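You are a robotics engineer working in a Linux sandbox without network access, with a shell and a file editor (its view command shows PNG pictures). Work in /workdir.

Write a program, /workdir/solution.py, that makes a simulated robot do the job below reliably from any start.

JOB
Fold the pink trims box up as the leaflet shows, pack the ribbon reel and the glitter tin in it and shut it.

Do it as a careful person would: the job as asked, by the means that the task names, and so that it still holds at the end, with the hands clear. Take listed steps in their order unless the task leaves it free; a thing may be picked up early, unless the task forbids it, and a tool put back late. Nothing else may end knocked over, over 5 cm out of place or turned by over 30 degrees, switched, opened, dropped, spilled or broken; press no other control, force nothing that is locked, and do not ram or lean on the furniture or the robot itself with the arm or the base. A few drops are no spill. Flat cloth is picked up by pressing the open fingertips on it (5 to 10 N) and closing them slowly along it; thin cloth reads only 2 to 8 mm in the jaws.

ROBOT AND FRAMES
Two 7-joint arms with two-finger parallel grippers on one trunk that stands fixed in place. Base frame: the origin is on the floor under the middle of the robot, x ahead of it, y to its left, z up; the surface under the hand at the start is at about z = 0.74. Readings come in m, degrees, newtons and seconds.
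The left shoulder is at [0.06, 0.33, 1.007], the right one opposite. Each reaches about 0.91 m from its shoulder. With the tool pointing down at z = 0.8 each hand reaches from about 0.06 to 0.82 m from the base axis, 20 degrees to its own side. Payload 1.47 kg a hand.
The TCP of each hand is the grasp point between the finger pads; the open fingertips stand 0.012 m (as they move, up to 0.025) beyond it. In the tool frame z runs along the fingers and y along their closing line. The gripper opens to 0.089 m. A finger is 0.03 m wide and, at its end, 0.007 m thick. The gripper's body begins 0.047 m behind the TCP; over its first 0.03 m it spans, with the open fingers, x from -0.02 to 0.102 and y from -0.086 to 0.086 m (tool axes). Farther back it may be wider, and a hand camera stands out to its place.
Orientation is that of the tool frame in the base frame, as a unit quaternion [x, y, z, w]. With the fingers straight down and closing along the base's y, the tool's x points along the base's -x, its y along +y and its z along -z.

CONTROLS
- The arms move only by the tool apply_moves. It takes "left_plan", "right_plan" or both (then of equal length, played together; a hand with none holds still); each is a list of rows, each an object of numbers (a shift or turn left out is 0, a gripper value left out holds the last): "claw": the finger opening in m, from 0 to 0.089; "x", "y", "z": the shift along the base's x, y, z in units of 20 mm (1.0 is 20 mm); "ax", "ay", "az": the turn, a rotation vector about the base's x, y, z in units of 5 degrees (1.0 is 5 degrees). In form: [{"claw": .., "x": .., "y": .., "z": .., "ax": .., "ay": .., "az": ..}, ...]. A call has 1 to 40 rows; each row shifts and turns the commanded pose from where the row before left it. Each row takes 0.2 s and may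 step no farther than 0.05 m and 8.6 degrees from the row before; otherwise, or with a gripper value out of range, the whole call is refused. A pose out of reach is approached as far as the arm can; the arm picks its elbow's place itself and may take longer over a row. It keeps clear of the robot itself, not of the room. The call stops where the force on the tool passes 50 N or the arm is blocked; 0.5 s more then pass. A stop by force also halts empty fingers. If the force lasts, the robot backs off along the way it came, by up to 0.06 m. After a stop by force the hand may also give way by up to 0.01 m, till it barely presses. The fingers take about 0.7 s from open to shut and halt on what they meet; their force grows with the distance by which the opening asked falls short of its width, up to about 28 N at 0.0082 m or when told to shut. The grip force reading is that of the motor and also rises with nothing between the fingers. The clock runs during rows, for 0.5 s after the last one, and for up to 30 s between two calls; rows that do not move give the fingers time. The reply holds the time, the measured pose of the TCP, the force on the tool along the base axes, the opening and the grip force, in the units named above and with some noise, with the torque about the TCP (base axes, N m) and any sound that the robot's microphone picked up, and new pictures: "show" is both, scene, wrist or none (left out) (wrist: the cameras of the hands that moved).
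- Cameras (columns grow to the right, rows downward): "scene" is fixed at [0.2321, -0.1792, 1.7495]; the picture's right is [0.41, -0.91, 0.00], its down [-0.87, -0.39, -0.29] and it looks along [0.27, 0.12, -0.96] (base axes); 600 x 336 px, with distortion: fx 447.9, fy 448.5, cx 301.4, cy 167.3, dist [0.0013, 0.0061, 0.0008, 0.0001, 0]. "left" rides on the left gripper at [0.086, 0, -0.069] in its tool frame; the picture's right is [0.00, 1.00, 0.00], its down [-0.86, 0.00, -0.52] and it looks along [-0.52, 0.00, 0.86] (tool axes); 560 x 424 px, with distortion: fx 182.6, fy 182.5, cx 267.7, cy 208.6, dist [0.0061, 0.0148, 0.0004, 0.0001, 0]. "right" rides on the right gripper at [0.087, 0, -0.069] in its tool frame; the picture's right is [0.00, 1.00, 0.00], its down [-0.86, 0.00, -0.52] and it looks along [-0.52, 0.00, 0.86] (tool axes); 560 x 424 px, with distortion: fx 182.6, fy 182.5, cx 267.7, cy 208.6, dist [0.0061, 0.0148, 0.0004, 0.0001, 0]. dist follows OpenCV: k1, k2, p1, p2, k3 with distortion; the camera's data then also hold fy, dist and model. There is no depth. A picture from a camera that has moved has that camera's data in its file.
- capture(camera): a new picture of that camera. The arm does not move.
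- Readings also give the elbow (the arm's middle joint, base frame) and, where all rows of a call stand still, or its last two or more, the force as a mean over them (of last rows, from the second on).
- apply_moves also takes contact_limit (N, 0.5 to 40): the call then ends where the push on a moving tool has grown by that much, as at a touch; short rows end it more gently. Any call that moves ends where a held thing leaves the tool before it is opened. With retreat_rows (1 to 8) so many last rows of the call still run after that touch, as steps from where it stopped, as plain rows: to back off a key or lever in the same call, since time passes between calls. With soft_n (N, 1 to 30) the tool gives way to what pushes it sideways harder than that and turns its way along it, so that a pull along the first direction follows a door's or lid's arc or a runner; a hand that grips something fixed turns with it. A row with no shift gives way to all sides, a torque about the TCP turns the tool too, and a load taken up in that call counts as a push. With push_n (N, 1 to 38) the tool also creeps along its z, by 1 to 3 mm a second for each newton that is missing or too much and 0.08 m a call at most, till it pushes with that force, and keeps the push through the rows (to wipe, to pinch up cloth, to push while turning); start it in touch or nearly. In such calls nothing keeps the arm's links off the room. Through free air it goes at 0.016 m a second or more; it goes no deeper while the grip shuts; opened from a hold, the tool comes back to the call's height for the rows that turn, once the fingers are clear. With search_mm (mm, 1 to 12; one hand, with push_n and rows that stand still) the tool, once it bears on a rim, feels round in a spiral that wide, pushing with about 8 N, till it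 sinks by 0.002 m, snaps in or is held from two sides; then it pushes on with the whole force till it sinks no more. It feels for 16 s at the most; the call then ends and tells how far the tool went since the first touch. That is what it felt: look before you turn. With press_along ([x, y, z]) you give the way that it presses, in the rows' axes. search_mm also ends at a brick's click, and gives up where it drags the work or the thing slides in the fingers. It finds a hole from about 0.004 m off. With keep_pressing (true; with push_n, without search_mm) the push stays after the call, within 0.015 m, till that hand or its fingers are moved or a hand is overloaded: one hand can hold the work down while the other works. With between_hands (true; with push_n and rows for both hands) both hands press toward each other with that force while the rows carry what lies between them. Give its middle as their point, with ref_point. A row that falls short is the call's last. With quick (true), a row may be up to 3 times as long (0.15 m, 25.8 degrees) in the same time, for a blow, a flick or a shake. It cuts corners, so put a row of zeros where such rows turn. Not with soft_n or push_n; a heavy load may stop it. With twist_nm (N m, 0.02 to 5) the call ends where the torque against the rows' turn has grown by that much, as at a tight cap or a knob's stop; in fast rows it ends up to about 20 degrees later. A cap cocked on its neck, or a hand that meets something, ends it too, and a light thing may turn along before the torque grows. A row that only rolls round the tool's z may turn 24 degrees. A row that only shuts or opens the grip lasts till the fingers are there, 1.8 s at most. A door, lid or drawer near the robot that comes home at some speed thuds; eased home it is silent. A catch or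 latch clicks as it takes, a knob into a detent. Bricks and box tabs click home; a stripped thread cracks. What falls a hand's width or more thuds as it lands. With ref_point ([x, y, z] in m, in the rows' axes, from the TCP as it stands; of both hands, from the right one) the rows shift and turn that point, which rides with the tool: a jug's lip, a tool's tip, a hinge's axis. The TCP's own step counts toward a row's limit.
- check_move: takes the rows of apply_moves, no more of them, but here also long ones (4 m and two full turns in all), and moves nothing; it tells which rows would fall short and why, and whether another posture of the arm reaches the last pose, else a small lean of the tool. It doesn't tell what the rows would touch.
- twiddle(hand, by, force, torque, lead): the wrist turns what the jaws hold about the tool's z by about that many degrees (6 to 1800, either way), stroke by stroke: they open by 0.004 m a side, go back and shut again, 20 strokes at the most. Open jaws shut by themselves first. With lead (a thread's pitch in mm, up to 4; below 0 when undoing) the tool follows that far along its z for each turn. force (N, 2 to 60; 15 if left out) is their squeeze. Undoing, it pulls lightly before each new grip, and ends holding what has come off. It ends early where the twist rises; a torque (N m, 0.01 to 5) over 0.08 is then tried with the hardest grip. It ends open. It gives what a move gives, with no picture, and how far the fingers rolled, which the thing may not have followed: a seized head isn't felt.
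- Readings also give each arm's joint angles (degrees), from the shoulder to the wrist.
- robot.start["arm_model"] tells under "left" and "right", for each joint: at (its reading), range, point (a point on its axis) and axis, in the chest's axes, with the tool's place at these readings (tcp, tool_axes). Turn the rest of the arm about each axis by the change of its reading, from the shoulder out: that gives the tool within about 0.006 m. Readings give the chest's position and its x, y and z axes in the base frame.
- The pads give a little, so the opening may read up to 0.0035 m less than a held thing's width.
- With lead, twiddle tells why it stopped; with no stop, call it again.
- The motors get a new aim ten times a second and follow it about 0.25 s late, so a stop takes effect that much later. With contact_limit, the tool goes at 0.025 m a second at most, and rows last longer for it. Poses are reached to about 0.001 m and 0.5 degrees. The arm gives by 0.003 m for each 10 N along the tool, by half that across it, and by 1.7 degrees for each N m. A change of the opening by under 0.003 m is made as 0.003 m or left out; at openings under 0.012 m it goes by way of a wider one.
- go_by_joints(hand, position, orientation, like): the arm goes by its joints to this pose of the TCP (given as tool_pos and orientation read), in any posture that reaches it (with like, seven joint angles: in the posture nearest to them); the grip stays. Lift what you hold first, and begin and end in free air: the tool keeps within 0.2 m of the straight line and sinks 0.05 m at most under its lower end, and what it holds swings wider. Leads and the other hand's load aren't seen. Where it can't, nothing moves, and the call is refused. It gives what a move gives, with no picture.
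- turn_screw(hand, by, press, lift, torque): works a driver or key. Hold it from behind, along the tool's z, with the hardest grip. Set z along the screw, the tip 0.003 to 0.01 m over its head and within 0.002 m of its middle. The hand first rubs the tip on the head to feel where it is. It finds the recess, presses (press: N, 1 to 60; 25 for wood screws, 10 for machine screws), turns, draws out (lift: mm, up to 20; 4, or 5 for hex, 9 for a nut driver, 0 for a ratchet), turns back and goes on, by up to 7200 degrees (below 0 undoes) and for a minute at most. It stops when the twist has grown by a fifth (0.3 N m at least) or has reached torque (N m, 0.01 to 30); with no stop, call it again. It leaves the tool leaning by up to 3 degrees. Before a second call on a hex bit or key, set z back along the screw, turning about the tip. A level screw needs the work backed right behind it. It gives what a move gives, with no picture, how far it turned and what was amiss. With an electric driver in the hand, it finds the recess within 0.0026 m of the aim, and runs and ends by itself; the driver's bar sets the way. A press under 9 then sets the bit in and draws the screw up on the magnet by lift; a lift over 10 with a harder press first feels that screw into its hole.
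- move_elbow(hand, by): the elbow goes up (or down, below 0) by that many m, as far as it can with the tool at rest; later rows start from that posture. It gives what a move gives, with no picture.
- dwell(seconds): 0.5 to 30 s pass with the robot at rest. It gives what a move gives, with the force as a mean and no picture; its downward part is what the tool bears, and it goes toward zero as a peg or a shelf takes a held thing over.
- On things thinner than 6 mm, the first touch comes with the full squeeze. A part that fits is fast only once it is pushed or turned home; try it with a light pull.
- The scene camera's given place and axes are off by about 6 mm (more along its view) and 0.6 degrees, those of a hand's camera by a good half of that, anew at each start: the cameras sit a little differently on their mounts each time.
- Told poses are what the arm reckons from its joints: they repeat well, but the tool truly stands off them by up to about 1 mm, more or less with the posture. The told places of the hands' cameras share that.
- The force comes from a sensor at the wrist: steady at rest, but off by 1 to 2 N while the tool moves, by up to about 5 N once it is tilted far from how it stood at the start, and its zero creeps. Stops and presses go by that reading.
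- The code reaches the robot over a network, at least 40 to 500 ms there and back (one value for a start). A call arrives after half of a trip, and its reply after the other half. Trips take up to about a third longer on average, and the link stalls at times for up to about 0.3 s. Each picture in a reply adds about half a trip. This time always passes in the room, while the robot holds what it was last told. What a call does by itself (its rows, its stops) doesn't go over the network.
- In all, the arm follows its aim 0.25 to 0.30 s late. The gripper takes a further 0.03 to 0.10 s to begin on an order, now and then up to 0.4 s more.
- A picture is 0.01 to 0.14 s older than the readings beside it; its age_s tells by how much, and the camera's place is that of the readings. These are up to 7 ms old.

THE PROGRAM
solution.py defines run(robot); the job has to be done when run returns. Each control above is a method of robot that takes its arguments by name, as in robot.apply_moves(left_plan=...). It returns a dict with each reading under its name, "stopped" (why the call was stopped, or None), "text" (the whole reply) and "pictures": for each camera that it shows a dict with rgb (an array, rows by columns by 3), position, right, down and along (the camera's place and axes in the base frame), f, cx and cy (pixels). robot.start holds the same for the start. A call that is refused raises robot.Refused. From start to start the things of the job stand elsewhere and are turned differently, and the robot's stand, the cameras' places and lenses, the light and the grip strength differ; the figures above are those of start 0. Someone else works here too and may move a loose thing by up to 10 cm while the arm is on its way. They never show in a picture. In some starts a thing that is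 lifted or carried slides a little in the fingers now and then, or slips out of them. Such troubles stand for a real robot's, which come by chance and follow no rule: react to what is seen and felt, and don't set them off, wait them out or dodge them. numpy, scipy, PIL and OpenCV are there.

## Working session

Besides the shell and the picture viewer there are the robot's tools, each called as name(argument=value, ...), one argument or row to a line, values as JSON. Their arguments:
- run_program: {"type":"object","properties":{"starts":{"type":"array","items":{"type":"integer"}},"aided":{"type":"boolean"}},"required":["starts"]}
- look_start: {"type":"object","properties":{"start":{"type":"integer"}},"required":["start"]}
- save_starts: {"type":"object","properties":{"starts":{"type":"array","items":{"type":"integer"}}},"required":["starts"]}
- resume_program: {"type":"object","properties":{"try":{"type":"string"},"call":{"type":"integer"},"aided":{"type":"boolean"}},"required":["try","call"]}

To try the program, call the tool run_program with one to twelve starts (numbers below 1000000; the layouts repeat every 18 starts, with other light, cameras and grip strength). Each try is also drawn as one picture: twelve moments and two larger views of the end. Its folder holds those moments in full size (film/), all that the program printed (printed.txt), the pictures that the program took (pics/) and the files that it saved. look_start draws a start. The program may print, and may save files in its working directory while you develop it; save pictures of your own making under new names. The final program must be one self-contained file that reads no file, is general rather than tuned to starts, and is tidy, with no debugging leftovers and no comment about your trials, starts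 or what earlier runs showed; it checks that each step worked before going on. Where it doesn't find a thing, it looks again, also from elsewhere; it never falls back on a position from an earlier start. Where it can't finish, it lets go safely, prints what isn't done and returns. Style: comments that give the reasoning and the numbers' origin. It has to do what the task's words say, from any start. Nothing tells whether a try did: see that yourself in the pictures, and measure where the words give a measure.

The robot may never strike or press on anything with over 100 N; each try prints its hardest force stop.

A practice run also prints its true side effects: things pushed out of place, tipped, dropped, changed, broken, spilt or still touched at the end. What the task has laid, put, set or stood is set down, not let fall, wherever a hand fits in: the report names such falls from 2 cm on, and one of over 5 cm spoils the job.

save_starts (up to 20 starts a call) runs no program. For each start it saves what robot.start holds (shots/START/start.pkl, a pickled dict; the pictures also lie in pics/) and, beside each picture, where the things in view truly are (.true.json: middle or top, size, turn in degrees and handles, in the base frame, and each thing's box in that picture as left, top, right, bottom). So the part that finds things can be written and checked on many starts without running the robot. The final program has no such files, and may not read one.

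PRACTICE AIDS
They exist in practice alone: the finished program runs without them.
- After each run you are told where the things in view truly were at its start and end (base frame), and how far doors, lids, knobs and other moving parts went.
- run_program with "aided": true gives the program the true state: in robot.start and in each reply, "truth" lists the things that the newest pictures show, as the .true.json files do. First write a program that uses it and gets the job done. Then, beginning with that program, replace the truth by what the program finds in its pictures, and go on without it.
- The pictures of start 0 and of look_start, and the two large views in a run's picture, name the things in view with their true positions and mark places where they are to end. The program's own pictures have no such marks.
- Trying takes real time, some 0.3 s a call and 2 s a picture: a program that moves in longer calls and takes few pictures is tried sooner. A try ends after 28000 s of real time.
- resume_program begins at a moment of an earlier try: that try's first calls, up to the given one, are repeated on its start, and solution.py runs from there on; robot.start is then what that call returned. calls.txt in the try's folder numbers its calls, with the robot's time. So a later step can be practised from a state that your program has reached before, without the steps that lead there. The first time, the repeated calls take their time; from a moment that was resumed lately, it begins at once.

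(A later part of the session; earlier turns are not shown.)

run_program(
  starts=[1,2,3,4,5,6],
  aided=true,
)

```text
start 1: the program ran to its end; ended at 43 s after 18 calls; force stops 0; side effects: none; picture: runs/053_start1/film.png
truly, at the start (base frame, m): pink trims box middle [0.593, -0.159, 0.741], turned 144.0 degrees; ribbon reel middle [0.617, 0.14, 0.755], turned 53.0 degrees; pink trims box inside top [0.592, -0.16, 0.743], turned 144.0 degrees; glitter tin middle [0.545, 0.194, 0.754], turned 53.0 degrees; pink trims box right lid wing middle [0.393, -0.253, 0.741], turned to 0.0 degrees (shut 90.0, open 0.0); pink trims box right back ear middle [0.441, -0.169, 0.741], turned to 0.0 degrees (shut 90.0, open 0.0); pink trims box lid middle [0.481, -0.314, 0.741], turned to -0.0 degrees (shut 90.0, open 0.0); pink trims box back wall middle [0.536, -0.238, 0.741], turned to -0.0 degrees (shut 90.0, open 0.0); ribbon board middle [0.581, 0.167, 0.743], turned 53.0 degrees; pink trims box right side middle [0.498, -0.089, 0.741], turned to -0.0 degrees (shut 90.0, open 0.0); pink trims box lid flap middle [0.429, -0.385, 0.741], turned to 0.0 degrees (shut 90.0, open 0.0); pink trims box left lid wing middle [0.566, -0.379, 0.741], turned to 0.0 degrees (shut 90.0, open 0.0); pink trims box right front ear middle [0.555, -0.011, 0.741], turned to -0.0 degrees (shut 90.0, open 0.0); pink trims box left back ear middle [0.632, -0.307, 0.741], turned to 0.0 degrees (shut 90.0, open 0.0); pink trims box front wall middle [0.651, -0.079, 0.741], turned to -0.0 degrees (shut 90.0, open 0.0); pink trims box left side middle [0.689, -0.228, 0.741], turned to -0.0 degrees (shut 90.0, open 0.0)
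truly, at the end (base frame, m): pink trims box middle [0.593, -0.159, 0.741], turned 144.0 degrees; ribbon reel middle [0.617, 0.14, 0.755], turned 53.0 degrees; pink trims box inside top [0.592, -0.16, 0.743], turned 144.0 degrees; glitter tin middle [0.545, 0.194, 0.754], turned 53.0 degrees; pink trims box lid flap middle [0.429, -0.385, 0.741], turned to 0.0 degrees (shut 90.0, open 0.0); ribbon board middle [0.581, 0.167, 0.743], turned 53.0 degrees; pink trims box right lid wing middle [0.393, -0.253, 0.741], turned to 0.0 degrees (shut 90.0, open 0.0); pink trims box lid middle [0.481, -0.314, 0.741], turned to -0.0 degrees (shut 90.0, open 0.0); pink trims box left lid wing middle [0.566, -0.379, 0.741], turned to 0.0 degrees (shut 90.0, open 0.0)
truly, parts that move: pink trims box right lid wing turns from 90 (shut) to 0 (open) degrees: 0 at the start, 0 to 0 on the way, 0 at the end; pink trims box right back ear turns from 90 (shut) to 0 (open) degrees: 0 at the start, 0 to 0 on the way, 0 at the end; pink trims box lid turns from 90 (shut) to 0 (open) degrees: -0 at the start, -0 to -0 on the way, -0 at the end; pink trims box back wall turns from 90 (shut) to 0 (open) degrees: -0 at the start, -0 to -0 on the way, -0 at the end; pink trims box right side turns from 90 (shut) to 0 (open) degrees: -0 at the start, -0 to -0 on the way, -0 at the end; pink trims box lid flap turns from 90 (shut) to 0 (open) degrees: 0 at the start, 0 to 0 on the way, 0 at the end; pink trims box left lid wing turns from 90 (shut) to 0 (open) degrees: 0 at the start, 0 to 0 on the way, 0 at the end; pink trims box right front ear turns from 90 (shut) to 0 (open) degrees: -0 at the start, -0 to -0 on the way, -0 at the end
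left 90 15 20
left 180 15 20
left 300 0 -100
right 0 0 25
right 120 0 25
right 240 0 25
real 61.61735653877258 /workdir/runs/053_start1

start 2: the program ran to its end; ended at 48 s after 21 calls; force stops 0; side effects: none; picture: runs/053_start2/film.png
truly, at the start (base frame, m): pink trims box middle [0.459, -0.156, 0.741], turned 169.0 degrees; ribbon reel middle [0.476, 0.114, 0.755], turned -115.0 degrees; pink trims box inside top [0.458, -0.157, 0.743], turned 169.0 degrees; glitter tin middle [0.557, 0.076, 0.754], turned -115.0 degrees; ribbon board middle [0.517, 0.095, 0.743], turned -115.0 degrees; pink trims box back wall middle [0.44, -0.252, 0.741], turned to -0.0 degrees (shut 90.0, open 0.0); pink trims box inner wall middle [0.488, -0.001, 0.741], turned to -0.0 degrees (shut 90.0, open 0.0); pink trims box right back ear middle [0.325, -0.229, 0.741], turned to 0.0 degrees (shut 90.0, open 0.0); pink trims box lid middle [0.423, -0.343, 0.741], turned to 0.0 degrees (shut 90.0, open 0.0); pink trims box right side middle [0.343, -0.133, 0.741], turned to -0.0 degrees (shut 90.0, open 0.0); pink trims box right lid wing middle [0.317, -0.327, 0.741], turned to 0.0 degrees (shut 90.0, open 0.0); pink trims box wall top middle [0.483, -0.03, 0.741], turned to -0.0 degrees (shut 90.0, open 0.0); pink trims box left back ear middle [0.556, -0.273, 0.741], turned to 0.0 degrees (shut 90.0, open 0.0); pink trims box front wall middle [0.477, -0.059, 0.741], turned to -0.0 degrees (shut 90.0, open 0.0); pink trims box left lid wing middle [0.528, -0.366, 0.741], turned to 0.0 degrees (shut 90.0, open 0.0); pink trims box left side middle [0.575, -0.178, 0.741], turned to -0.0 degrees (shut 90.0, open 0.0)
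truly, at the end (base frame, m): pink trims box middle [0.459, -0.156, 0.741], turned 169.0 degrees; ribbon reel middle [0.476, 0.114, 0.755], turned -115.0 degrees; pink trims box inside top [0.458, -0.157, 0.743], turned 169.0 degrees; glitter tin middle [0.557, 0.076, 0.754], turned -115.0 degrees; pink trims box lid flap middle [0.407, -0.43, 0.741], turned to 0.0 degrees (shut 90.0, open 0.0); pink trims box right lid wing middle [0.317, -0.327, 0.741], turned to 0.0 degrees (shut 90.0, open 0.0); pink trims box lid middle [0.423, -0.343, 0.741], turned to 0.0 degrees (shut 90.0, open 0.0); ribbon board middle [0.517, 0.095, 0.743], turned -115.0 degrees; pink trims box right back ear middle [0.325, -0.229, 0.741], turned to 0.0 degrees (shut 90.0, open 0.0); pink trims box left lid wing middle [0.528, -0.366, 0.741], turned to 0.0 degrees (shut 90.0, open 0.0); pink trims box back wall middle [0.44, -0.252, 0.741], turned to -0.0 degrees (shut 90.0, open 0.0)
truly, parts that move: pink trims box back wall turns from 90 (shut) to 0 (open) degrees: -0 at the start, -0 to -0 on the way, -0 at the end; pink trims box inner wall turns from 90 (shut) to 0 (open) degrees: -0 at the start, -0 to -0 on the way, -0 at the end; pink trims box right back ear turns from 90 (shut) to 0 (open) degrees: 0 at the start, 0 to 0 on the way, 0 at the end; pink trims box lid turns from 90 (shut) to 0 (open) degrees: 0 at the start, 0 to 0 on the way, 0 at the end; pink trims box right side turns from 90 (shut) to 0 (open) degrees: -0 at the start, -0 to -0 on the way, -0 at the end; pink trims box right lid wing turns from 90 (shut) to 0 (open) degrees: 0 at the start, 0 to 0 on the way, 0 at the end; pink trims box wall top turns from 90 (shut) to 0 (open) degrees: -0 at the start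, -0 to -0 on the way, -0 at the end; pink trims box left back ear turns from 90 (shut) to 0 (open) degrees: 0 at the start, 0 to 0 on the way, 0 at the end
left 0 0 25
left 210 0 25
left 270 0 25
right 0 0 25
right 120 0 25
right 240 0 25
real 78.61423921585083 /workdir/runs/053_start2

start 3: the program ran to its end; ended at 46 s after 21 calls; force stops 0; side effects: none; picture: runs/053_start3/film.png
truly, at the start (base frame, m): pink trims box middle [0.529, -0.085, 0.741], turned -147.0 degrees; ribbon reel middle [0.619, 0.218, 0.755], turned 68.0 degrees; pink trims box inside top [0.53, -0.086, 0.743], turned -147.0 degrees; glitter tin middle [0.535, 0.252, 0.754], turned 68.0 degrees; pink trims box right side middle [0.429, -0.149, 0.741], turned to -0.0 degrees (shut 90.0, open 0.0); pink trims box right back ear middle [0.482, -0.231, 0.741], turned to 0.0 degrees (shut 90.0, open 0.0); pink trims box right front ear middle [0.377, -0.066, 0.741], turned to -0.0 degrees (shut 90.0, open 0.0); pink trims box back wall middle [0.582, -0.168, 0.741], turned to -0.0 degrees (shut 90.0, open 0.0); pink trims box front wall middle [0.476, -0.002, 0.741], turned to -0.0 degrees (shut 90.0, open 0.0); pink trims box wall top middle [0.46, 0.023, 0.741], turned to -0.0 degrees (shut 90.0, open 0.0); pink trims box right lid wing middle [0.544, -0.306, 0.741], turned to 0.0 degrees (shut 90.0, open 0.0); pink trims box inner wall middle [0.444, 0.048, 0.741], turned to -0.0 degrees (shut 90.0, open 0.0); pink trims box lid middle [0.632, -0.246, 0.741], turned to 0.0 degrees (shut 90.0, open 0.0); pink trims box left side middle [0.628, -0.021, 0.741], turned to -0.0 degrees (shut 90.0, open 0.0); pink trims box left back ear middle [0.681, -0.103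, 0.741], turned to 0.0 degrees (shut 90.0, open 0.0); ribbon board middle [0.577, 0.235, 0.743], turned 68.0 degrees
truly, at the end (base frame, m): pink trims box middle [0.529, -0.085, 0.741], turned -147.0 degrees; ribbon reel middle [0.619, 0.218, 0.755], turned 68.0 degrees; pink trims box inside top [0.53, -0.086, 0.743], turned -147.0 degrees; glitter tin middle [0.535, 0.252, 0.754], turned 68.0 degrees; ribbon board middle [0.577, 0.235, 0.743], turned 68.0 degrees; pink trims box inner wall middle [0.444, 0.048, 0.741], turned to -0.0 degrees (shut 90.0, open 0.0); pink trims box wall top middle [0.46, 0.023, 0.741], turned to -0.0 degrees (shut 90.0, open 0.0)
truly, parts that move: pink trims box right side turns from 90 (shut) to 0 (open) degrees: -0 at the start, -0 to -0 on the way, -0 at the end; pink trims box right back ear turns from 90 (shut) to 0 (open) degrees: 0 at the start, 0 to 0 on the way, 0 at the end; pink trims box right front ear turns from 90 (shut) to 0 (open) degrees: -0 at the start, -0 to -0 on the way, -0 at the end; pink trims box back wall turns from 90 (shut) to 0 (open) degrees: -0 at the start, -0 to -0 on the way, -0 at the end; pink trims box front wall turns from 90 (shut) to 0 (open) degrees: -0 at the start, -0 to -0 on the way, -0 at the end; pink trims box wall top turns from 90 (shut) to 0 (open) degrees: -0 at the start, -0 to -0 on the way, -0 at the end; pink trims box right lid wing turns from 90 (shut) to 0 (open) degrees: 0 at the start, 0 to 0 on the way, 0 at the end; pink trims box inner wall turns from 90 (shut) to 0 (open) degrees: -0 at the start, -0 to -0 on the way, -0 at the end
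left 90 15 20
left 210 15 20
left 330 0 19
right 0 0 25
right 120 0 25
right 240 0 25
real 74.50027132034302 /workdir/runs/053_start3

start 4: the program ran to its end; ended at 39 s after 18 calls; force stops 0; side effects: none; picture: runs/053_start4/film.png
truly, at the start (base frame, m): pink trims box middle [0.578, -0.284, 0.741], turned 177.0 degrees; ribbon reel middle [0.566, 0.013, 0.755], turned 99.0 degrees; pink trims box inside top [0.578, -0.286, 0.743], turned 177.0 degrees; glitter tin middle [0.477, -0.001, 0.754], turned 99.0 degrees; ribbon board middle [0.521, 0.006, 0.743], turned 99.0 degrees; pink trims box inner wall middle [0.585, -0.127, 0.741], turned to -0.0 degrees (shut 90.0, open 0.0); pink trims box right side middle [0.46, -0.278, 0.741], turned to -0.0 degrees (shut 90.0, open 0.0); pink trims box right front ear middle [0.465, -0.181, 0.741], turned to -0.0 degrees (shut 90.0, open 0.0); pink trims box wall top middle [0.584, -0.156, 0.741], turned to -0.0 degrees (shut 90.0, open 0.0); pink trims box right back ear middle [0.455, -0.376, 0.741], turned to 0.0 degrees (shut 90.0, open 0.0); pink trims box front wall middle [0.582, -0.186, 0.741], turned to -0.0 degrees (shut 90.0, open 0.0); pink trims box right lid wing middle [0.461, -0.473, 0.741], turned to 0.0 degrees (shut 90.0, open 0.0); pink trims box back wall middle [0.573, -0.382, 0.741], turned to -0.0 degrees (shut 90.0, open 0.0); pink trims box left front ear middle [0.7, -0.192, 0.741], turned to -0.0 degrees (shut 90.0, open 0.0); pink trims box lid middle [0.568, -0.475, 0.741], turned to 0.0 degrees (shut 90.0, open 0.0)
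truly, at the end (base frame, m): pink trims box middle [0.578, -0.284, 0.741], turned 177.0 degrees; ribbon reel middle [0.566, 0.013, 0.755], turned 99.0 degrees; pink trims box inside top [0.578, -0.286, 0.743], turned 177.0 degrees; glitter tin middle [0.477, -0.001, 0.754], turned 99.0 degrees; pink trims box right lid wing middle [0.461, -0.473, 0.741], turned to 0.0 degrees (shut 90.0, open 0.0); pink trims box right back ear middle [0.455, -0.376, 0.741], turned to 0.0 degrees (shut 90.0, open 0.0); pink trims box lid flap middle [0.564, -0.563, 0.741], turned to 0.0 degrees (shut 90.0, open 0.0); pink trims box lid middle [0.568, -0.475, 0.741], turned to 0.0 degrees (shut 90.0, open 0.0); pink trims box right side middle [0.46, -0.278, 0.741], turned to -0.0 degrees (shut 90.0, open 0.0); pink trims box back wall middle [0.573, -0.382, 0.741], turned to -0.0 degrees (shut 90.0, open 0.0)
truly, parts that move: pink trims box inner wall turns from 90 (shut) to 0 (open) degrees: -0 at the start, -0 to -0 on the way, -0 at the end; pink trims box right side turns from 90 (shut) to 0 (open) degrees: -0 at the start, -0 to -0 on the way, -0 at the end; pink trims box right front ear turns from 90 (shut) to 0 (open) degrees: -0 at the start, -0 to -0 on the way, -0 at the end; pink trims box wall top turns from 90 (shut) to 0 (open) degrees: -0 at the start, -0 to -0 on the way, -0 at the end; pink trims box right back ear turns from 90 (shut) to 0 (open) degrees: 0 at the start, 0 to 0 on the way, 0 at the end; pink trims box front wall turns from 90 (shut) to 0 (open) degrees: -0 at the start, -0 to -0 on the way, -0 at the end; pink trims box right lid wing turns from 90 (shut) to 0 (open) degrees: 0 at the start, 0 to 0 on the way, 0 at the end; pink trims box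 back wall turns from 90 (shut) to 0 (open) degrees: -0 at the start, -0 to -0 on the way, -0 at the end
left 90 30 16
left 150 30 16
left 270 0 -100
right 0 0 25
right 120 0 25
right 240 0 25
real 64.54836106300354 /workdir/runs/053_start4

start 5: the program ran to its end; ended at 54 s after 21 calls; force stops 0; side effects: none; picture: runs/053_start5/film.png
truly, at the start (base frame, m): pink trims box middle [0.46, -0.197, 0.741], turned -34.0 degrees; ribbon reel middle [0.433, 0.257, 0.755], turned -150.0 degrees; pink trims box inside top [0.461, -0.196, 0.743], turned -34.0 degrees; glitter tin middle [0.478, 0.179, 0.754], turned -150.0 degrees; pink trims box right side middle [0.558, -0.263, 0.741], turned to -0.0 degrees (shut 90.0, open 0.0); pink trims box right back ear middle [0.613, -0.182, 0.741], turned to 0.0 degrees (shut 90.0, open 0.0); pink trims box back wall middle [0.515, -0.116, 0.741], turned to -0.0 degrees (shut 90.0, open 0.0); pink trims box right front ear middle [0.503, -0.344, 0.741], turned to -0.0 degrees (shut 90.0, open 0.0); pink trims box front wall middle [0.405, -0.278, 0.741], turned to -0.0 degrees (shut 90.0, open 0.0); pink trims box right lid wing middle [0.658, -0.096, 0.741], turned to 0.0 degrees (shut 90.0, open 0.0); pink trims box lid middle [0.567, -0.039, 0.741], turned to 0.0 degrees (shut 90.0, open 0.0); ribbon board middle [0.456, 0.218, 0.743], turned -150.0 degrees; pink trims box wall top middle [0.388, -0.303, 0.741], turned to -0.0 degrees (shut 90.0, open 0.0); pink trims box left side middle [0.362, -0.131, 0.741], turned to -0.0 degrees (shut 90.0, open 0.0); pink trims box left back ear middle [0.417, -0.05, 0.741], turned to 0.0 degrees (shut 90.0, open 0.0); pink trims box inner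 wall middle [0.372, -0.328, 0.741], turned to 0.0 degrees (shut 90.0, open 0.0)
truly, at the end (base frame, m): pink trims box middle [0.46, -0.197, 0.741], turned -34.0 degrees; ribbon reel middle [0.433, 0.257, 0.755], turned -150.0 degrees; pink trims box inside top [0.461, -0.196, 0.743], turned -34.0 degrees; glitter tin middle [0.478, 0.179, 0.754], turned -150.0 degrees; ribbon board middle [0.456, 0.218, 0.743], turned -150.0 degrees; pink trims box inner wall middle [0.372, -0.328, 0.741], turned to 0.0 degrees (shut 90.0, open 0.0); pink trims box wall top middle [0.388, -0.303, 0.741], turned to -0.0 degrees (shut 90.0, open 0.0); pink trims box front wall middle [0.405, -0.278, 0.741], turned to -0.0 degrees (shut 90.0, open 0.0); pink trims box right front ear middle [0.503, -0.344, 0.741], turned to -0.0 degrees (shut 90.0, open 0.0); pink trims box left front ear middle [0.308, -0.212, 0.741], turned to -0.0 degrees (shut 90.0, open 0.0); pink trims box left lid wing middle [0.48, 0.024, 0.741], turned to 0.0 degrees (shut 90.0, open 0.0)
truly, parts that move: pink trims box right side turns from 90 (shut) to 0 (open) degrees: -0 at the start, -0 to -0 on the way, -0 at the end; pink trims box right back ear turns from 90 (shut) to 0 (open) degrees: 0 at the start, 0 to 0 on the way, 0 at the end; pink trims box back wall turns from 90 (shut) to 0 (open) degrees: -0 at the start, -0 to -0 on the way, -0 at the end; pink trims box right front ear turns from 90 (shut) to 0 (open) degrees: -0 at the start, -0 to -0 on the way, -0 at the end; pink trims box front wall turns from 90 (shut) to 0 (open) degrees: -0 at the start, -0 to -0 on the way, -0 at the end; pink trims box right lid wing turns from 90 (shut) to 0 (open) degrees: 0 at the start, 0 to 0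 on the way, 0 at the end; pink trims box lid turns from 90 (shut) to 0 (open) degrees: 0 at the start, 0 to 0 on the way, 0 at the end; pink trims box wall top turns from 90 (shut) to 0 (open) degrees: -0 at the start, -0 to -0 on the way, -0 at the end
left 0 0 25
left 180 0 25
left 90 0 25
right 0 0 25
right 120 0 25
right 240 0 25
real 84.59206056594849 /workdir/runs/053_start5

start 6: the program ran to its end; ended at 55 s after 21 calls; force stops 0; side effects: none; picture: runs/053_start6/film.png
truly, at the start (base frame, m): pink trims box middle [0.525, -0.113, 0.741], turned -157.0 degrees; ribbon reel middle [0.597, 0.185, 0.755], turned 18.0 degrees; pink trims box inside top [0.525, -0.115, 0.743], turned -157.0 degrees; glitter tin middle [0.569, 0.271, 0.754], turned 18.0 degrees; ribbon board middle [0.583, 0.228, 0.743], turned 18.0 degrees; pink trims box inner wall middle [0.464, 0.032, 0.741], turned to -0.0 degrees (shut 90.0, open 0.0); pink trims box right front ear middle [0.378, -0.069, 0.741], turned to -0.0 degrees (shut 90.0, open 0.0); pink trims box right side middle [0.416, -0.159, 0.741], turned to -0.0 degrees (shut 90.0, open 0.0); pink trims box wall top middle [0.475, 0.005, 0.741], turned to -0.0 degrees (shut 90.0, open 0.0); pink trims box left front ear middle [0.596, 0.022, 0.741], turned to -0.0 degrees (shut 90.0, open 0.0); pink trims box front wall middle [0.487, -0.023, 0.741], turned to -0.0 degrees (shut 90.0, open 0.0); pink trims box right back ear middle [0.454, -0.249, 0.741], turned to 0.0 degrees (shut 90.0, open 0.0); pink trims box back wall middle [0.563, -0.204, 0.741], turned to -0.0 degrees (shut 90.0, open 0.0); pink trims box right lid wing middle [0.501, -0.334, 0.741], turned to 0.0 degrees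 (shut 90.0, open 0.0); pink trims box left side middle [0.634, -0.068, 0.741], turned to -0.0 degrees (shut 90.0, open 0.0); pink trims box lid middle [0.599, -0.29, 0.741], turned to 0.0 degrees (shut 90.0, open 0.0)
truly, at the end (base frame, m): pink trims box middle [0.525, -0.113, 0.741], turned -157.0 degrees; ribbon reel middle [0.597, 0.185, 0.755], turned 18.0 degrees; pink trims box inside top [0.525, -0.115, 0.743], turned -157.0 degrees; glitter tin middle [0.569, 0.271, 0.754], turned 18.0 degrees; ribbon board middle [0.583, 0.228, 0.743], turned 18.0 degrees; pink trims box right lid wing middle [0.501, -0.334, 0.741], turned to 0.0 degrees (shut 90.0, open 0.0); pink trims box inner wall middle [0.464, 0.032, 0.741], turned to -0.0 degrees (shut 90.0, open 0.0); pink trims box right back ear middle [0.454, -0.249, 0.741], turned to 0.0 degrees (shut 90.0, open 0.0)
truly, parts that move: pink trims box inner wall turns from 90 (shut) to 0 (open) degrees: -0 at the start, -0 to -0 on the way, -0 at the end; pink trims box right front ear turns from 90 (shut) to 0 (open) degrees: -0 at the start, -0 to -0 on the way, -0 at the end; pink trims box right side turns from 90 (shut) to 0 (open) degrees: -0 at the start, -0 to -0 on the way, -0 at the end; pink trims box wall top turns from 90 (shut) to 0 (open) degrees: -0 at the start, -0 to -0 on the way, -0 at the end; pink trims box left front ear turns from 90 (shut) to 0 (open) degrees: -0 at the start, -0 to -0 on the way, -0 at the end; pink trims box front wall turns from 90 (shut) to 0 (open) degrees: -0 at the start, -0 to -0 on the way, -0 at the end; pink trims box right back ear turns from 90 (shut) to 0 (open) degrees: 0 at the start, 0 to 0 on the way, 0 at the end; pink trims box back wall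 turns from 90 (shut) to 0 (open) degrees: -0 at the start, -0 to -0 on the way, -0 at the end
left 90 15 20
left 180 15 20
left 300 0 -2
right 0 0 25
right 120 0 25
right 240 0 25
real 79.55438137054443 /workdir/runs/053_start6
```

```bash
cd /workdir && ls -la . src tmp && wc -l src/*.py solution.py && cat src/a_geom.py src/b_arm.py
```

```text
.:
total 68
drwxr-xr-x 10 agent agent 4096 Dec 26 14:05 .
drwxr-xr-x 22 root  root  4096 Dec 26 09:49 ..
drwxr-xr-x  2 agent agent 4096 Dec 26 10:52 __pycache__
-rw-r--r--  1 agent agent  746 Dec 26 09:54 mont.py
drwxr-xr-x  3 agent agent 4096 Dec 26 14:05 old
-rw-r--r--  1 agent agent 3332 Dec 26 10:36 ops.py
drwxr-xr-x  2 agent agent 4096 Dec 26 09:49 pics
drwxr-xr-x 59 agent agent 4096 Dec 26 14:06 runs
drwxr-xr-x 20 agent agent 4096 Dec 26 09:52 shots
-rw-r--r--  1 agent agent 1763 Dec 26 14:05 solution.py
drwxr-xr-x  3 agent agent 4096 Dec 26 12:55 src
drwxr-xr-x  3 agent agent 4096 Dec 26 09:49 start0
drwxr-xr-x  2 agent agent 4096 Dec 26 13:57 tmp
-rw-r--r--  1 agent agent 1383 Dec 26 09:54 vis.py
-rw-r--r--  1 agent agent 8189 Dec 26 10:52 xl.py

src:
total 64
drwxr-xr-x  3 agent agent  4096 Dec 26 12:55 .
drwxr-xr-x 10 agent agent  4096 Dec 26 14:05 ..
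drwxr-xr-x  2 agent agent  4096 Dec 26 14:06 __pycache__
-rw-r--r--  1 agent agent  6190 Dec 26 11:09 a_geom.py
-rw-r--r--  1 agent agent  5719 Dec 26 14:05 b_arm.py
-rw-r--r--  1 agent agent  5316 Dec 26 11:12 c_rig.py
-rw-r--r--  1 agent agent  6437 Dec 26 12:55 d_plan.py
-rw-r--r--  1 agent agent 17899 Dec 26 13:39 e_ops.py

tmp:
total 20784
drwxr-xr-x  2 agent agent    4096 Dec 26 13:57 .
drwxr-xr-x 10 agent agent    4096 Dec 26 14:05 ..
-rw-r--r--  1 agent agent 2981324 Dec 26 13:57 all_scene.png
-rw-r--r--  1 agent agent     975 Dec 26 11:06 armov.py
-rw-r--r--  1 agent agent 2675867 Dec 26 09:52 left0.png
-rw-r--r--  1 agent agent 2826412 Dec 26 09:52 left1.png
-rw-r--r--  1 agent agent  756004 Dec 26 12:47 m.png
-rw-r--r--  1 agent agent 1848990 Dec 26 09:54 m2.png
-rw-r--r--  1 agent agent 2550772 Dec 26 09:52 right0.png
-rw-r--r--  1 agent agent 2653238 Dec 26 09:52 right1.png
-rw-r--r--  1 agent agent     875 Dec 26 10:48 rnd.py
-rw-r--r--  1 agent agent 2434794 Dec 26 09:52 scenes0.png
-rw-r--r--  1 agent agent 2507401 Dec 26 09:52 scenes1.png
-rw-r--r--  1 agent agent     530 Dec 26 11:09 t1.py
-rw-r--r--  1 agent agent     592 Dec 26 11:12 t2.py
-rw-r--r--  1 agent agent    1155 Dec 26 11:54 t3.py
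  178 src/a_geom.py
  103 src/b_arm.py
  106 src/c_rig.py
  122 src/d_plan.py
  304 src/e_ops.py
   33 solution.py
  846 total
from collections import namedtuple
from itertools import product

import cv2
import numpy as np
from scipy.spatial.transform import Rotation

# Lengths are in mm and angles in degrees; metres appear only where the robot is addressed.
# Two frames are used, both with z = 0 on the table: the room (the robot's base axes) and
# the box (origin in the middle of its base, U along the front wall, V toward the lid).
U, V, Z = np.eye(3)
TABLE = 740.0
HANDS = ("left", "right")
OPEN = 89.0


class GiveUp(Exception):
    """A step that cannot be completed; the text says which."""


def other(hand):
    return HANDS[hand == "left"]


def unit(vector):
    return np.asarray(vector, float) / np.linalg.norm(vector)


def sin(degrees):
    return np.sin(np.radians(degrees))


def cos(degrees):
    return np.cos(np.radians(degrees))


def wrap(degrees):
    return (degrees + 180) % 360 - 180


def heading(degrees):
    return np.array([cos(degrees), sin(degrees), 0.0])


def turn(axis, degrees):
    return Rotation.from_rotvec(unit(axis) * degrees, degrees=True).as_matrix()


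def lean(toward, degrees):
    """The rotation that tips an upright hand's wrist toward a level direction."""
    return turn(np.cross(Z, toward), degrees)


def upright(camera):
    """Tool axes with the fingers straight down and the camera on the given side."""
    return np.column_stack([camera, np.cross(-Z, camera), -Z])


def tip_reach(width):
    """How far the fingertips stand beyond the TCP: they swing on a 55 mm crank."""
    return -29.9 + 55 * np.sqrt(1 - ((width - 18) / 110) ** 2)


# A pose of a hand: TCP, tool axes, opening, and the least number of rows to take to it.
Way = namedtuple("Way", "p R width rows", defaults=[1])


def tips_at(point, R, width, rows=1, offset=(0, 0)):
    """The pose that puts the middle between the fingertips (plus a tool x, y offset) at a point."""
    return Way(np.asarray(point, float) - R @ [*offset, tip_reach(width)], R, width, rows)


def pad_at(point, R, width, side, rows=1, corner=np.zeros(3)):
    """The pose that puts the end of the pad of the finger on `side` at a point: the middle
    of that 30 mm edge, or its corner in the direction `corner`."""
    offset = 15 * np.sign(R[:, 0] @ corner), width / 2 * np.sign(R[:, 1] @ side)
    return tips_at(point, R, width, rows, offset)


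def raised(way, by):
    return way._replace(p=way.p + by * Z, rows=1)


class Place(namedtuple("Place", "x y yaw")):
    """Where a thing lies on the table."""

    @property
    def R(self):
        c, s = cos(self.yaw), sin(self.yaw)
        return np.array([[c, -s, 0], [s, c, 0], [0, 0, 1]])

    def to_room(self, points):
        return np.asarray(points, float) @ self.R.T + [self.x, self.y, 0]

    def from_room(self, points):
        return (np.asarray(points, float) - [self.x, self.y, 0]) @ self.R

    def carry(self, way):
        return way._replace(p=self.to_room(way.p), R=self.R @ way.R)


# ---------------------------------------------------------------------------------------
# The blank, as measured on its pictures. The card is 3 mm thick and folds about its middle.

CARD = 3.0
SIDE_HINGE, SIDE_EDGE = 91.5, 145.0
EAR_HINGE = 68.0
WALL_HINGE, WALL_HEIGHT = 71.5, 53.0
FRONT_EDGE = 183.0
WING_HINGE, WING_EDGE = 87.0, 132.0
FLAP_HINGE, FLAP_EDGE = 257.8, 302.0

# A panel hangs on its parent by a crease through `hinge`; `out` points away from the crease.
Panel = namedtuple("Panel", "parent hinge out outline")


def mirrored(half):
    return half + [(-u, v) for u, v in half[::-1]]


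def make_panels():
    panels = {
        "base": Panel(None, (0, 0), V, mirrored([(91.5, -71.5), (91.5, 71.5)])),
        "front wall": Panel("base", (0, -71.5), -V, mirrored([(93, -124.3), (93, -71.5)])),
        "wall top": Panel("front wall", (0, -124.3), -V, mirrored([(93, -131.5), (93, -124.3)])),
        "inner wall": Panel("wall top", (0, -131.5), -V, mirrored(
            [(35, -183), (35, -186), (66, -186), (66, -183), (88, -183), (88, -131.5)])),
        "back wall": Panel("base", (0, 71.5), V, mirrored([(92, 71.5), (92, 124.8)])),
        "lid": Panel("back wall", (0, 124.8), V, mirrored([(87, 124.8), (87, 257.8)])),
        "lid flap": Panel("lid", (0, 257.8), V, mirrored([(81, 257.8), (71, 302)])),
    }
    ear = [(94.5, 68), (144, 68), (144, 110), (135, 129), (94.5, 129)]
    wing = [(87, 130), (110, 142), (125, 160), (132, 180), (132, 235), (87, 252)]
    for s, name in ((1, "right"), (-1, "left")):
        panels[name + " side"] = Panel("base", (s * 91.5, 0), s * U, [
            (s * 91.5, -68), (s * 145, -68), (s * 145, 68), (s * 91.5, 68)])
        panels[name + " lid wing"] = Panel("lid", (s * 87, 0), s * U, [(s * u, v) for u, v in wing])
        for e, end in ((1, "back"), (-1, "front")):
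            panels[f"{name} {end} ear"] = Panel(
                name + " side", (0, e * 68), e * V, [(s * u, e * v) for u, v in ear])
    return panels


PANELS = make_panels()


def named(sign):
    return "right" if sign > 0 else "left"


def fold(angles):
    """For each panel, the rotation and shift that take it from the flat blank to its place."""
    frames = {}
    for name, panel in PANELS.items():
        R, shift = frames.get(panel.parent, (np.eye(3), np.zeros(3)))
        angle = angles.get(name, 0)
        if angle:
            hinge = np.array([*panel.hinge, CARD / 2])
            bend = turn(np.cross(panel.out, Z), angle)
            R, shift = R @ bend, R @ (hinge - bend @ hinge) + shift
        frames[name] = R, shift
    return frames


def along_outline(outline, spacing):
    """Points at most `spacing` apart round a closed outline."""
    corners = np.array(outline, float)
    return np.vstack([np.linspace(a, b, int(np.linalg.norm(b - a) / spacing) + 1, endpoint=False)
                      for a, b in zip(corners, np.roll(corners, -1, 0))])


def card_points(angles, spacing=15):
    """Points on the rims of all panels, in the box frame."""
    points = []
    for name, (R, shift) in fold(angles).items():
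        rim = along_outline(PANELS[name].outline, spacing)
        points.append(np.column_stack([rim, np.full(len(rim), CARD / 2)]) @ R.T + shift)
    return np.vstack(points)
from a_geom import *

# ---------------------------------------------------------------------------------------
# The arms. The robot keeps clear of itself only by stopping short, and not of the room at
# all, so postures are chosen beforehand on a model made of balls.

HAND_RADII = np.array([14, 14, 16, 16, 18, 18, 20, 20, 22, 16, 38, 42, 42, 45, 48])
ARM_RADII = np.concatenate([HAND_RADII, [55, 45, 42, 42, 50, 70, 60]])
FINGER_BALLS = 6
CAMERA_MOUNT = np.array([86.0, 0, -69])


def hand_balls(p, R, width):
    """Centres of the balls that cover a hand (fingers, knuckles, camera, bracket, body and
    wrist) for any number of poses."""
    p, R, width = np.reshape(p, (-1, 3)), np.reshape(R, (-1, 3, 3)), np.ravel(width)
    local = np.zeros((len(p), len(HAND_RADII), 3))
    local[:, :6, 1] = (width[:, None] / 2 + [2, 2, 4, 4, 8, 8]) * np.tile([1, -1], 3)
    local[:, :6, 2] = tip_reach(width)[:, None] - [16, 16, 37, 37, 58, 58]
    local[:, 6:8, 1] = np.outer(25 + 0.46 * width, [1, -1])
    local[:, 6:8, 2] = -58
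    local[:, 8:] = [CAMERA_MOUNT, (55, 0, -100), (0, 0, -80), (0, 0, -115), (0, 0, -155),
                    (0, 0, -200), (0, 0, -247)]
    return p[:, None] + local @ R.transpose(0, 2, 1)


def stack(ways):
    return tuple(np.array([way[i] for way in ways], float) for i in range(3))


class Arm:
    def __init__(self, start, hand):
        model = start["arm_model"][hand]
        axes = np.array(start["chest axes"])
        origin = np.array(start["chest position"]) * 1000 - TABLE * Z
        self.zero = np.array(model["at"], float)
        self.limits = np.array(model["range"], float)
        self.points = np.array(model["point"]) * 1000 @ axes + origin
        self.axes = np.array([unit(axis) for axis in model["axis"]]) @ axes
        self.tcp = np.array(model["tcp"]) * 1000 @ axes + origin
        self.tool = Rotation.from_matrix((np.array(model["tool_axes"]) @ axes).T).as_matrix()
        self.skew = np.array([np.cross(np.eye(3), axis) for axis in self.axes])
        # The two arms are alike but count their odd joints in opposite senses.
        self.sense = np.sign(self.axes[0, 2])

    def forward(self, joints):
        """TCP, tool axes, joint points and joint axes for rows of joint angles."""
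        change = np.reshape(joints, (-1, 7)) - self.zero
        R, shift = np.tile(np.eye(3), (len(change), 1, 1)), np.zeros((len(change), 3))
        points, axes = np.zeros((2, len(change), 7, 3))
        for i, skew in enumerate(self.skew):
            points[:, i], axes[:, i] = R @ self.points[i] + shift, R @ self.axes[i]
            angle = change[:, i, None, None]
            R = R @ (np.eye(3) + sin(angle) * skew + (1 - cos(angle)) * (skew @ skew))
            shift = points[:, i] - R @ self.points[i]
        return R @ self.tcp + shift, R @ self.tool, points, axes

    def solve(self, p, R, swivel):
        """Joint angles for poses, with the elbow swung `swivel` degrees out of the upright
        plane, and the ease of each posture: the degrees it has to spare (below 0: not reached)."""
        p, R = np.reshape(p, (-1, 3)), np.reshape(R, (-1, 3, 3))
        out = p - 200 * R[:, :, 2] - self.points[0]
        joints = np.tile([0.0, 20, 0, 100, 0, 60, 0], (len(p), 1))
        joints[:, 2] = swivel
        joints[:, 0] = self.sense * np.degrees(np.arctan2(out[:, 1], out[:, 0])) - joints[:, 2]
        free = [0, 1, 3, 4, 5]
        for _ in range(22):
            tcp, tool, points, axes = self.forward(joints)
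            miss = np.hstack([p - tcp, 300 * (R[:, :, 2] - tool[:, :, 2])])
            slope = np.concatenate([np.cross(axes, tcp[:, None] - points),
                                    300 * np.cross(axes, tool[:, None, :, 2])], 2)[:, free]
            step = np.linalg.solve(slope @ slope.transpose(0, 2, 1) + 100 * np.eye(5),
                                   slope @ miss[..., None])[..., 0]
            joints[:, free] += np.degrees(step / np.maximum(1, np.abs(step).max(1) / 0.4)[:, None])
        # The last joint only rolls the tool, so it follows from the rest.
        _, tool, _, axes = self.forward(joints)
        have, want = tool[:, :, 0], R[:, :, 0]
        joints[:, 6] += np.degrees(np.arctan2((np.cross(have, want) * axes[:, 6]).sum(1),
                                              (have * want).sum(1)))
        joints = wrap(joints)
        spare = np.minimum(joints - self.limits[:, 0], self.limits[:, 1] - joints).min(1)
        # The elbow is straight at 23 degrees. The wrist is straight at 0, where the arm's own
        # solver swings it about unforeseeably.
        ease = np.minimum.reduce([spare + 10, joints[:, 3] - 25, 1.5 * (joints[:, 5] - 5)])
        return joints, np.where((np.abs(miss).max(1) < 1.5) & (spare > 0), ease, -100.0)

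    def balls(self, joints, width):
        tcp, tool, points, axes = self.forward(joints)
        wrist, elbow = points[:, 5], points[:, 3]
        side, back = -self.sense * axes[:, 5], -self.sense * axes[:, 4]
        links = [wrist, wrist + 70 * side, wrist + 75 * side + 80 * back,
                 wrist + 40 * side + 160 * back, wrist + 240 * back, elbow, (elbow + points[:, 1]) / 2]
        return np.concatenate([hand_balls(tcp, tool, np.broadcast_to(width, len(tcp))),
                               np.stack(links, 1)], 1)


def gaps(balls, radii, points, sizes=0):
    """For each set of balls, the least gap to any of the given points (or balls of `sizes`)."""
    points = np.reshape(points, (-1, 3))
    flat = balls.reshape(-1, 3)
    squares = (flat ** 2).sum(1)[:, None] + (points ** 2).sum(1) - 2 * flat @ points.T
    nearest = (np.sqrt(np.maximum(squares, 0)) - sizes).min(1)
    return (nearest.reshape(balls.shape[:2]) - radii).min(1)
```

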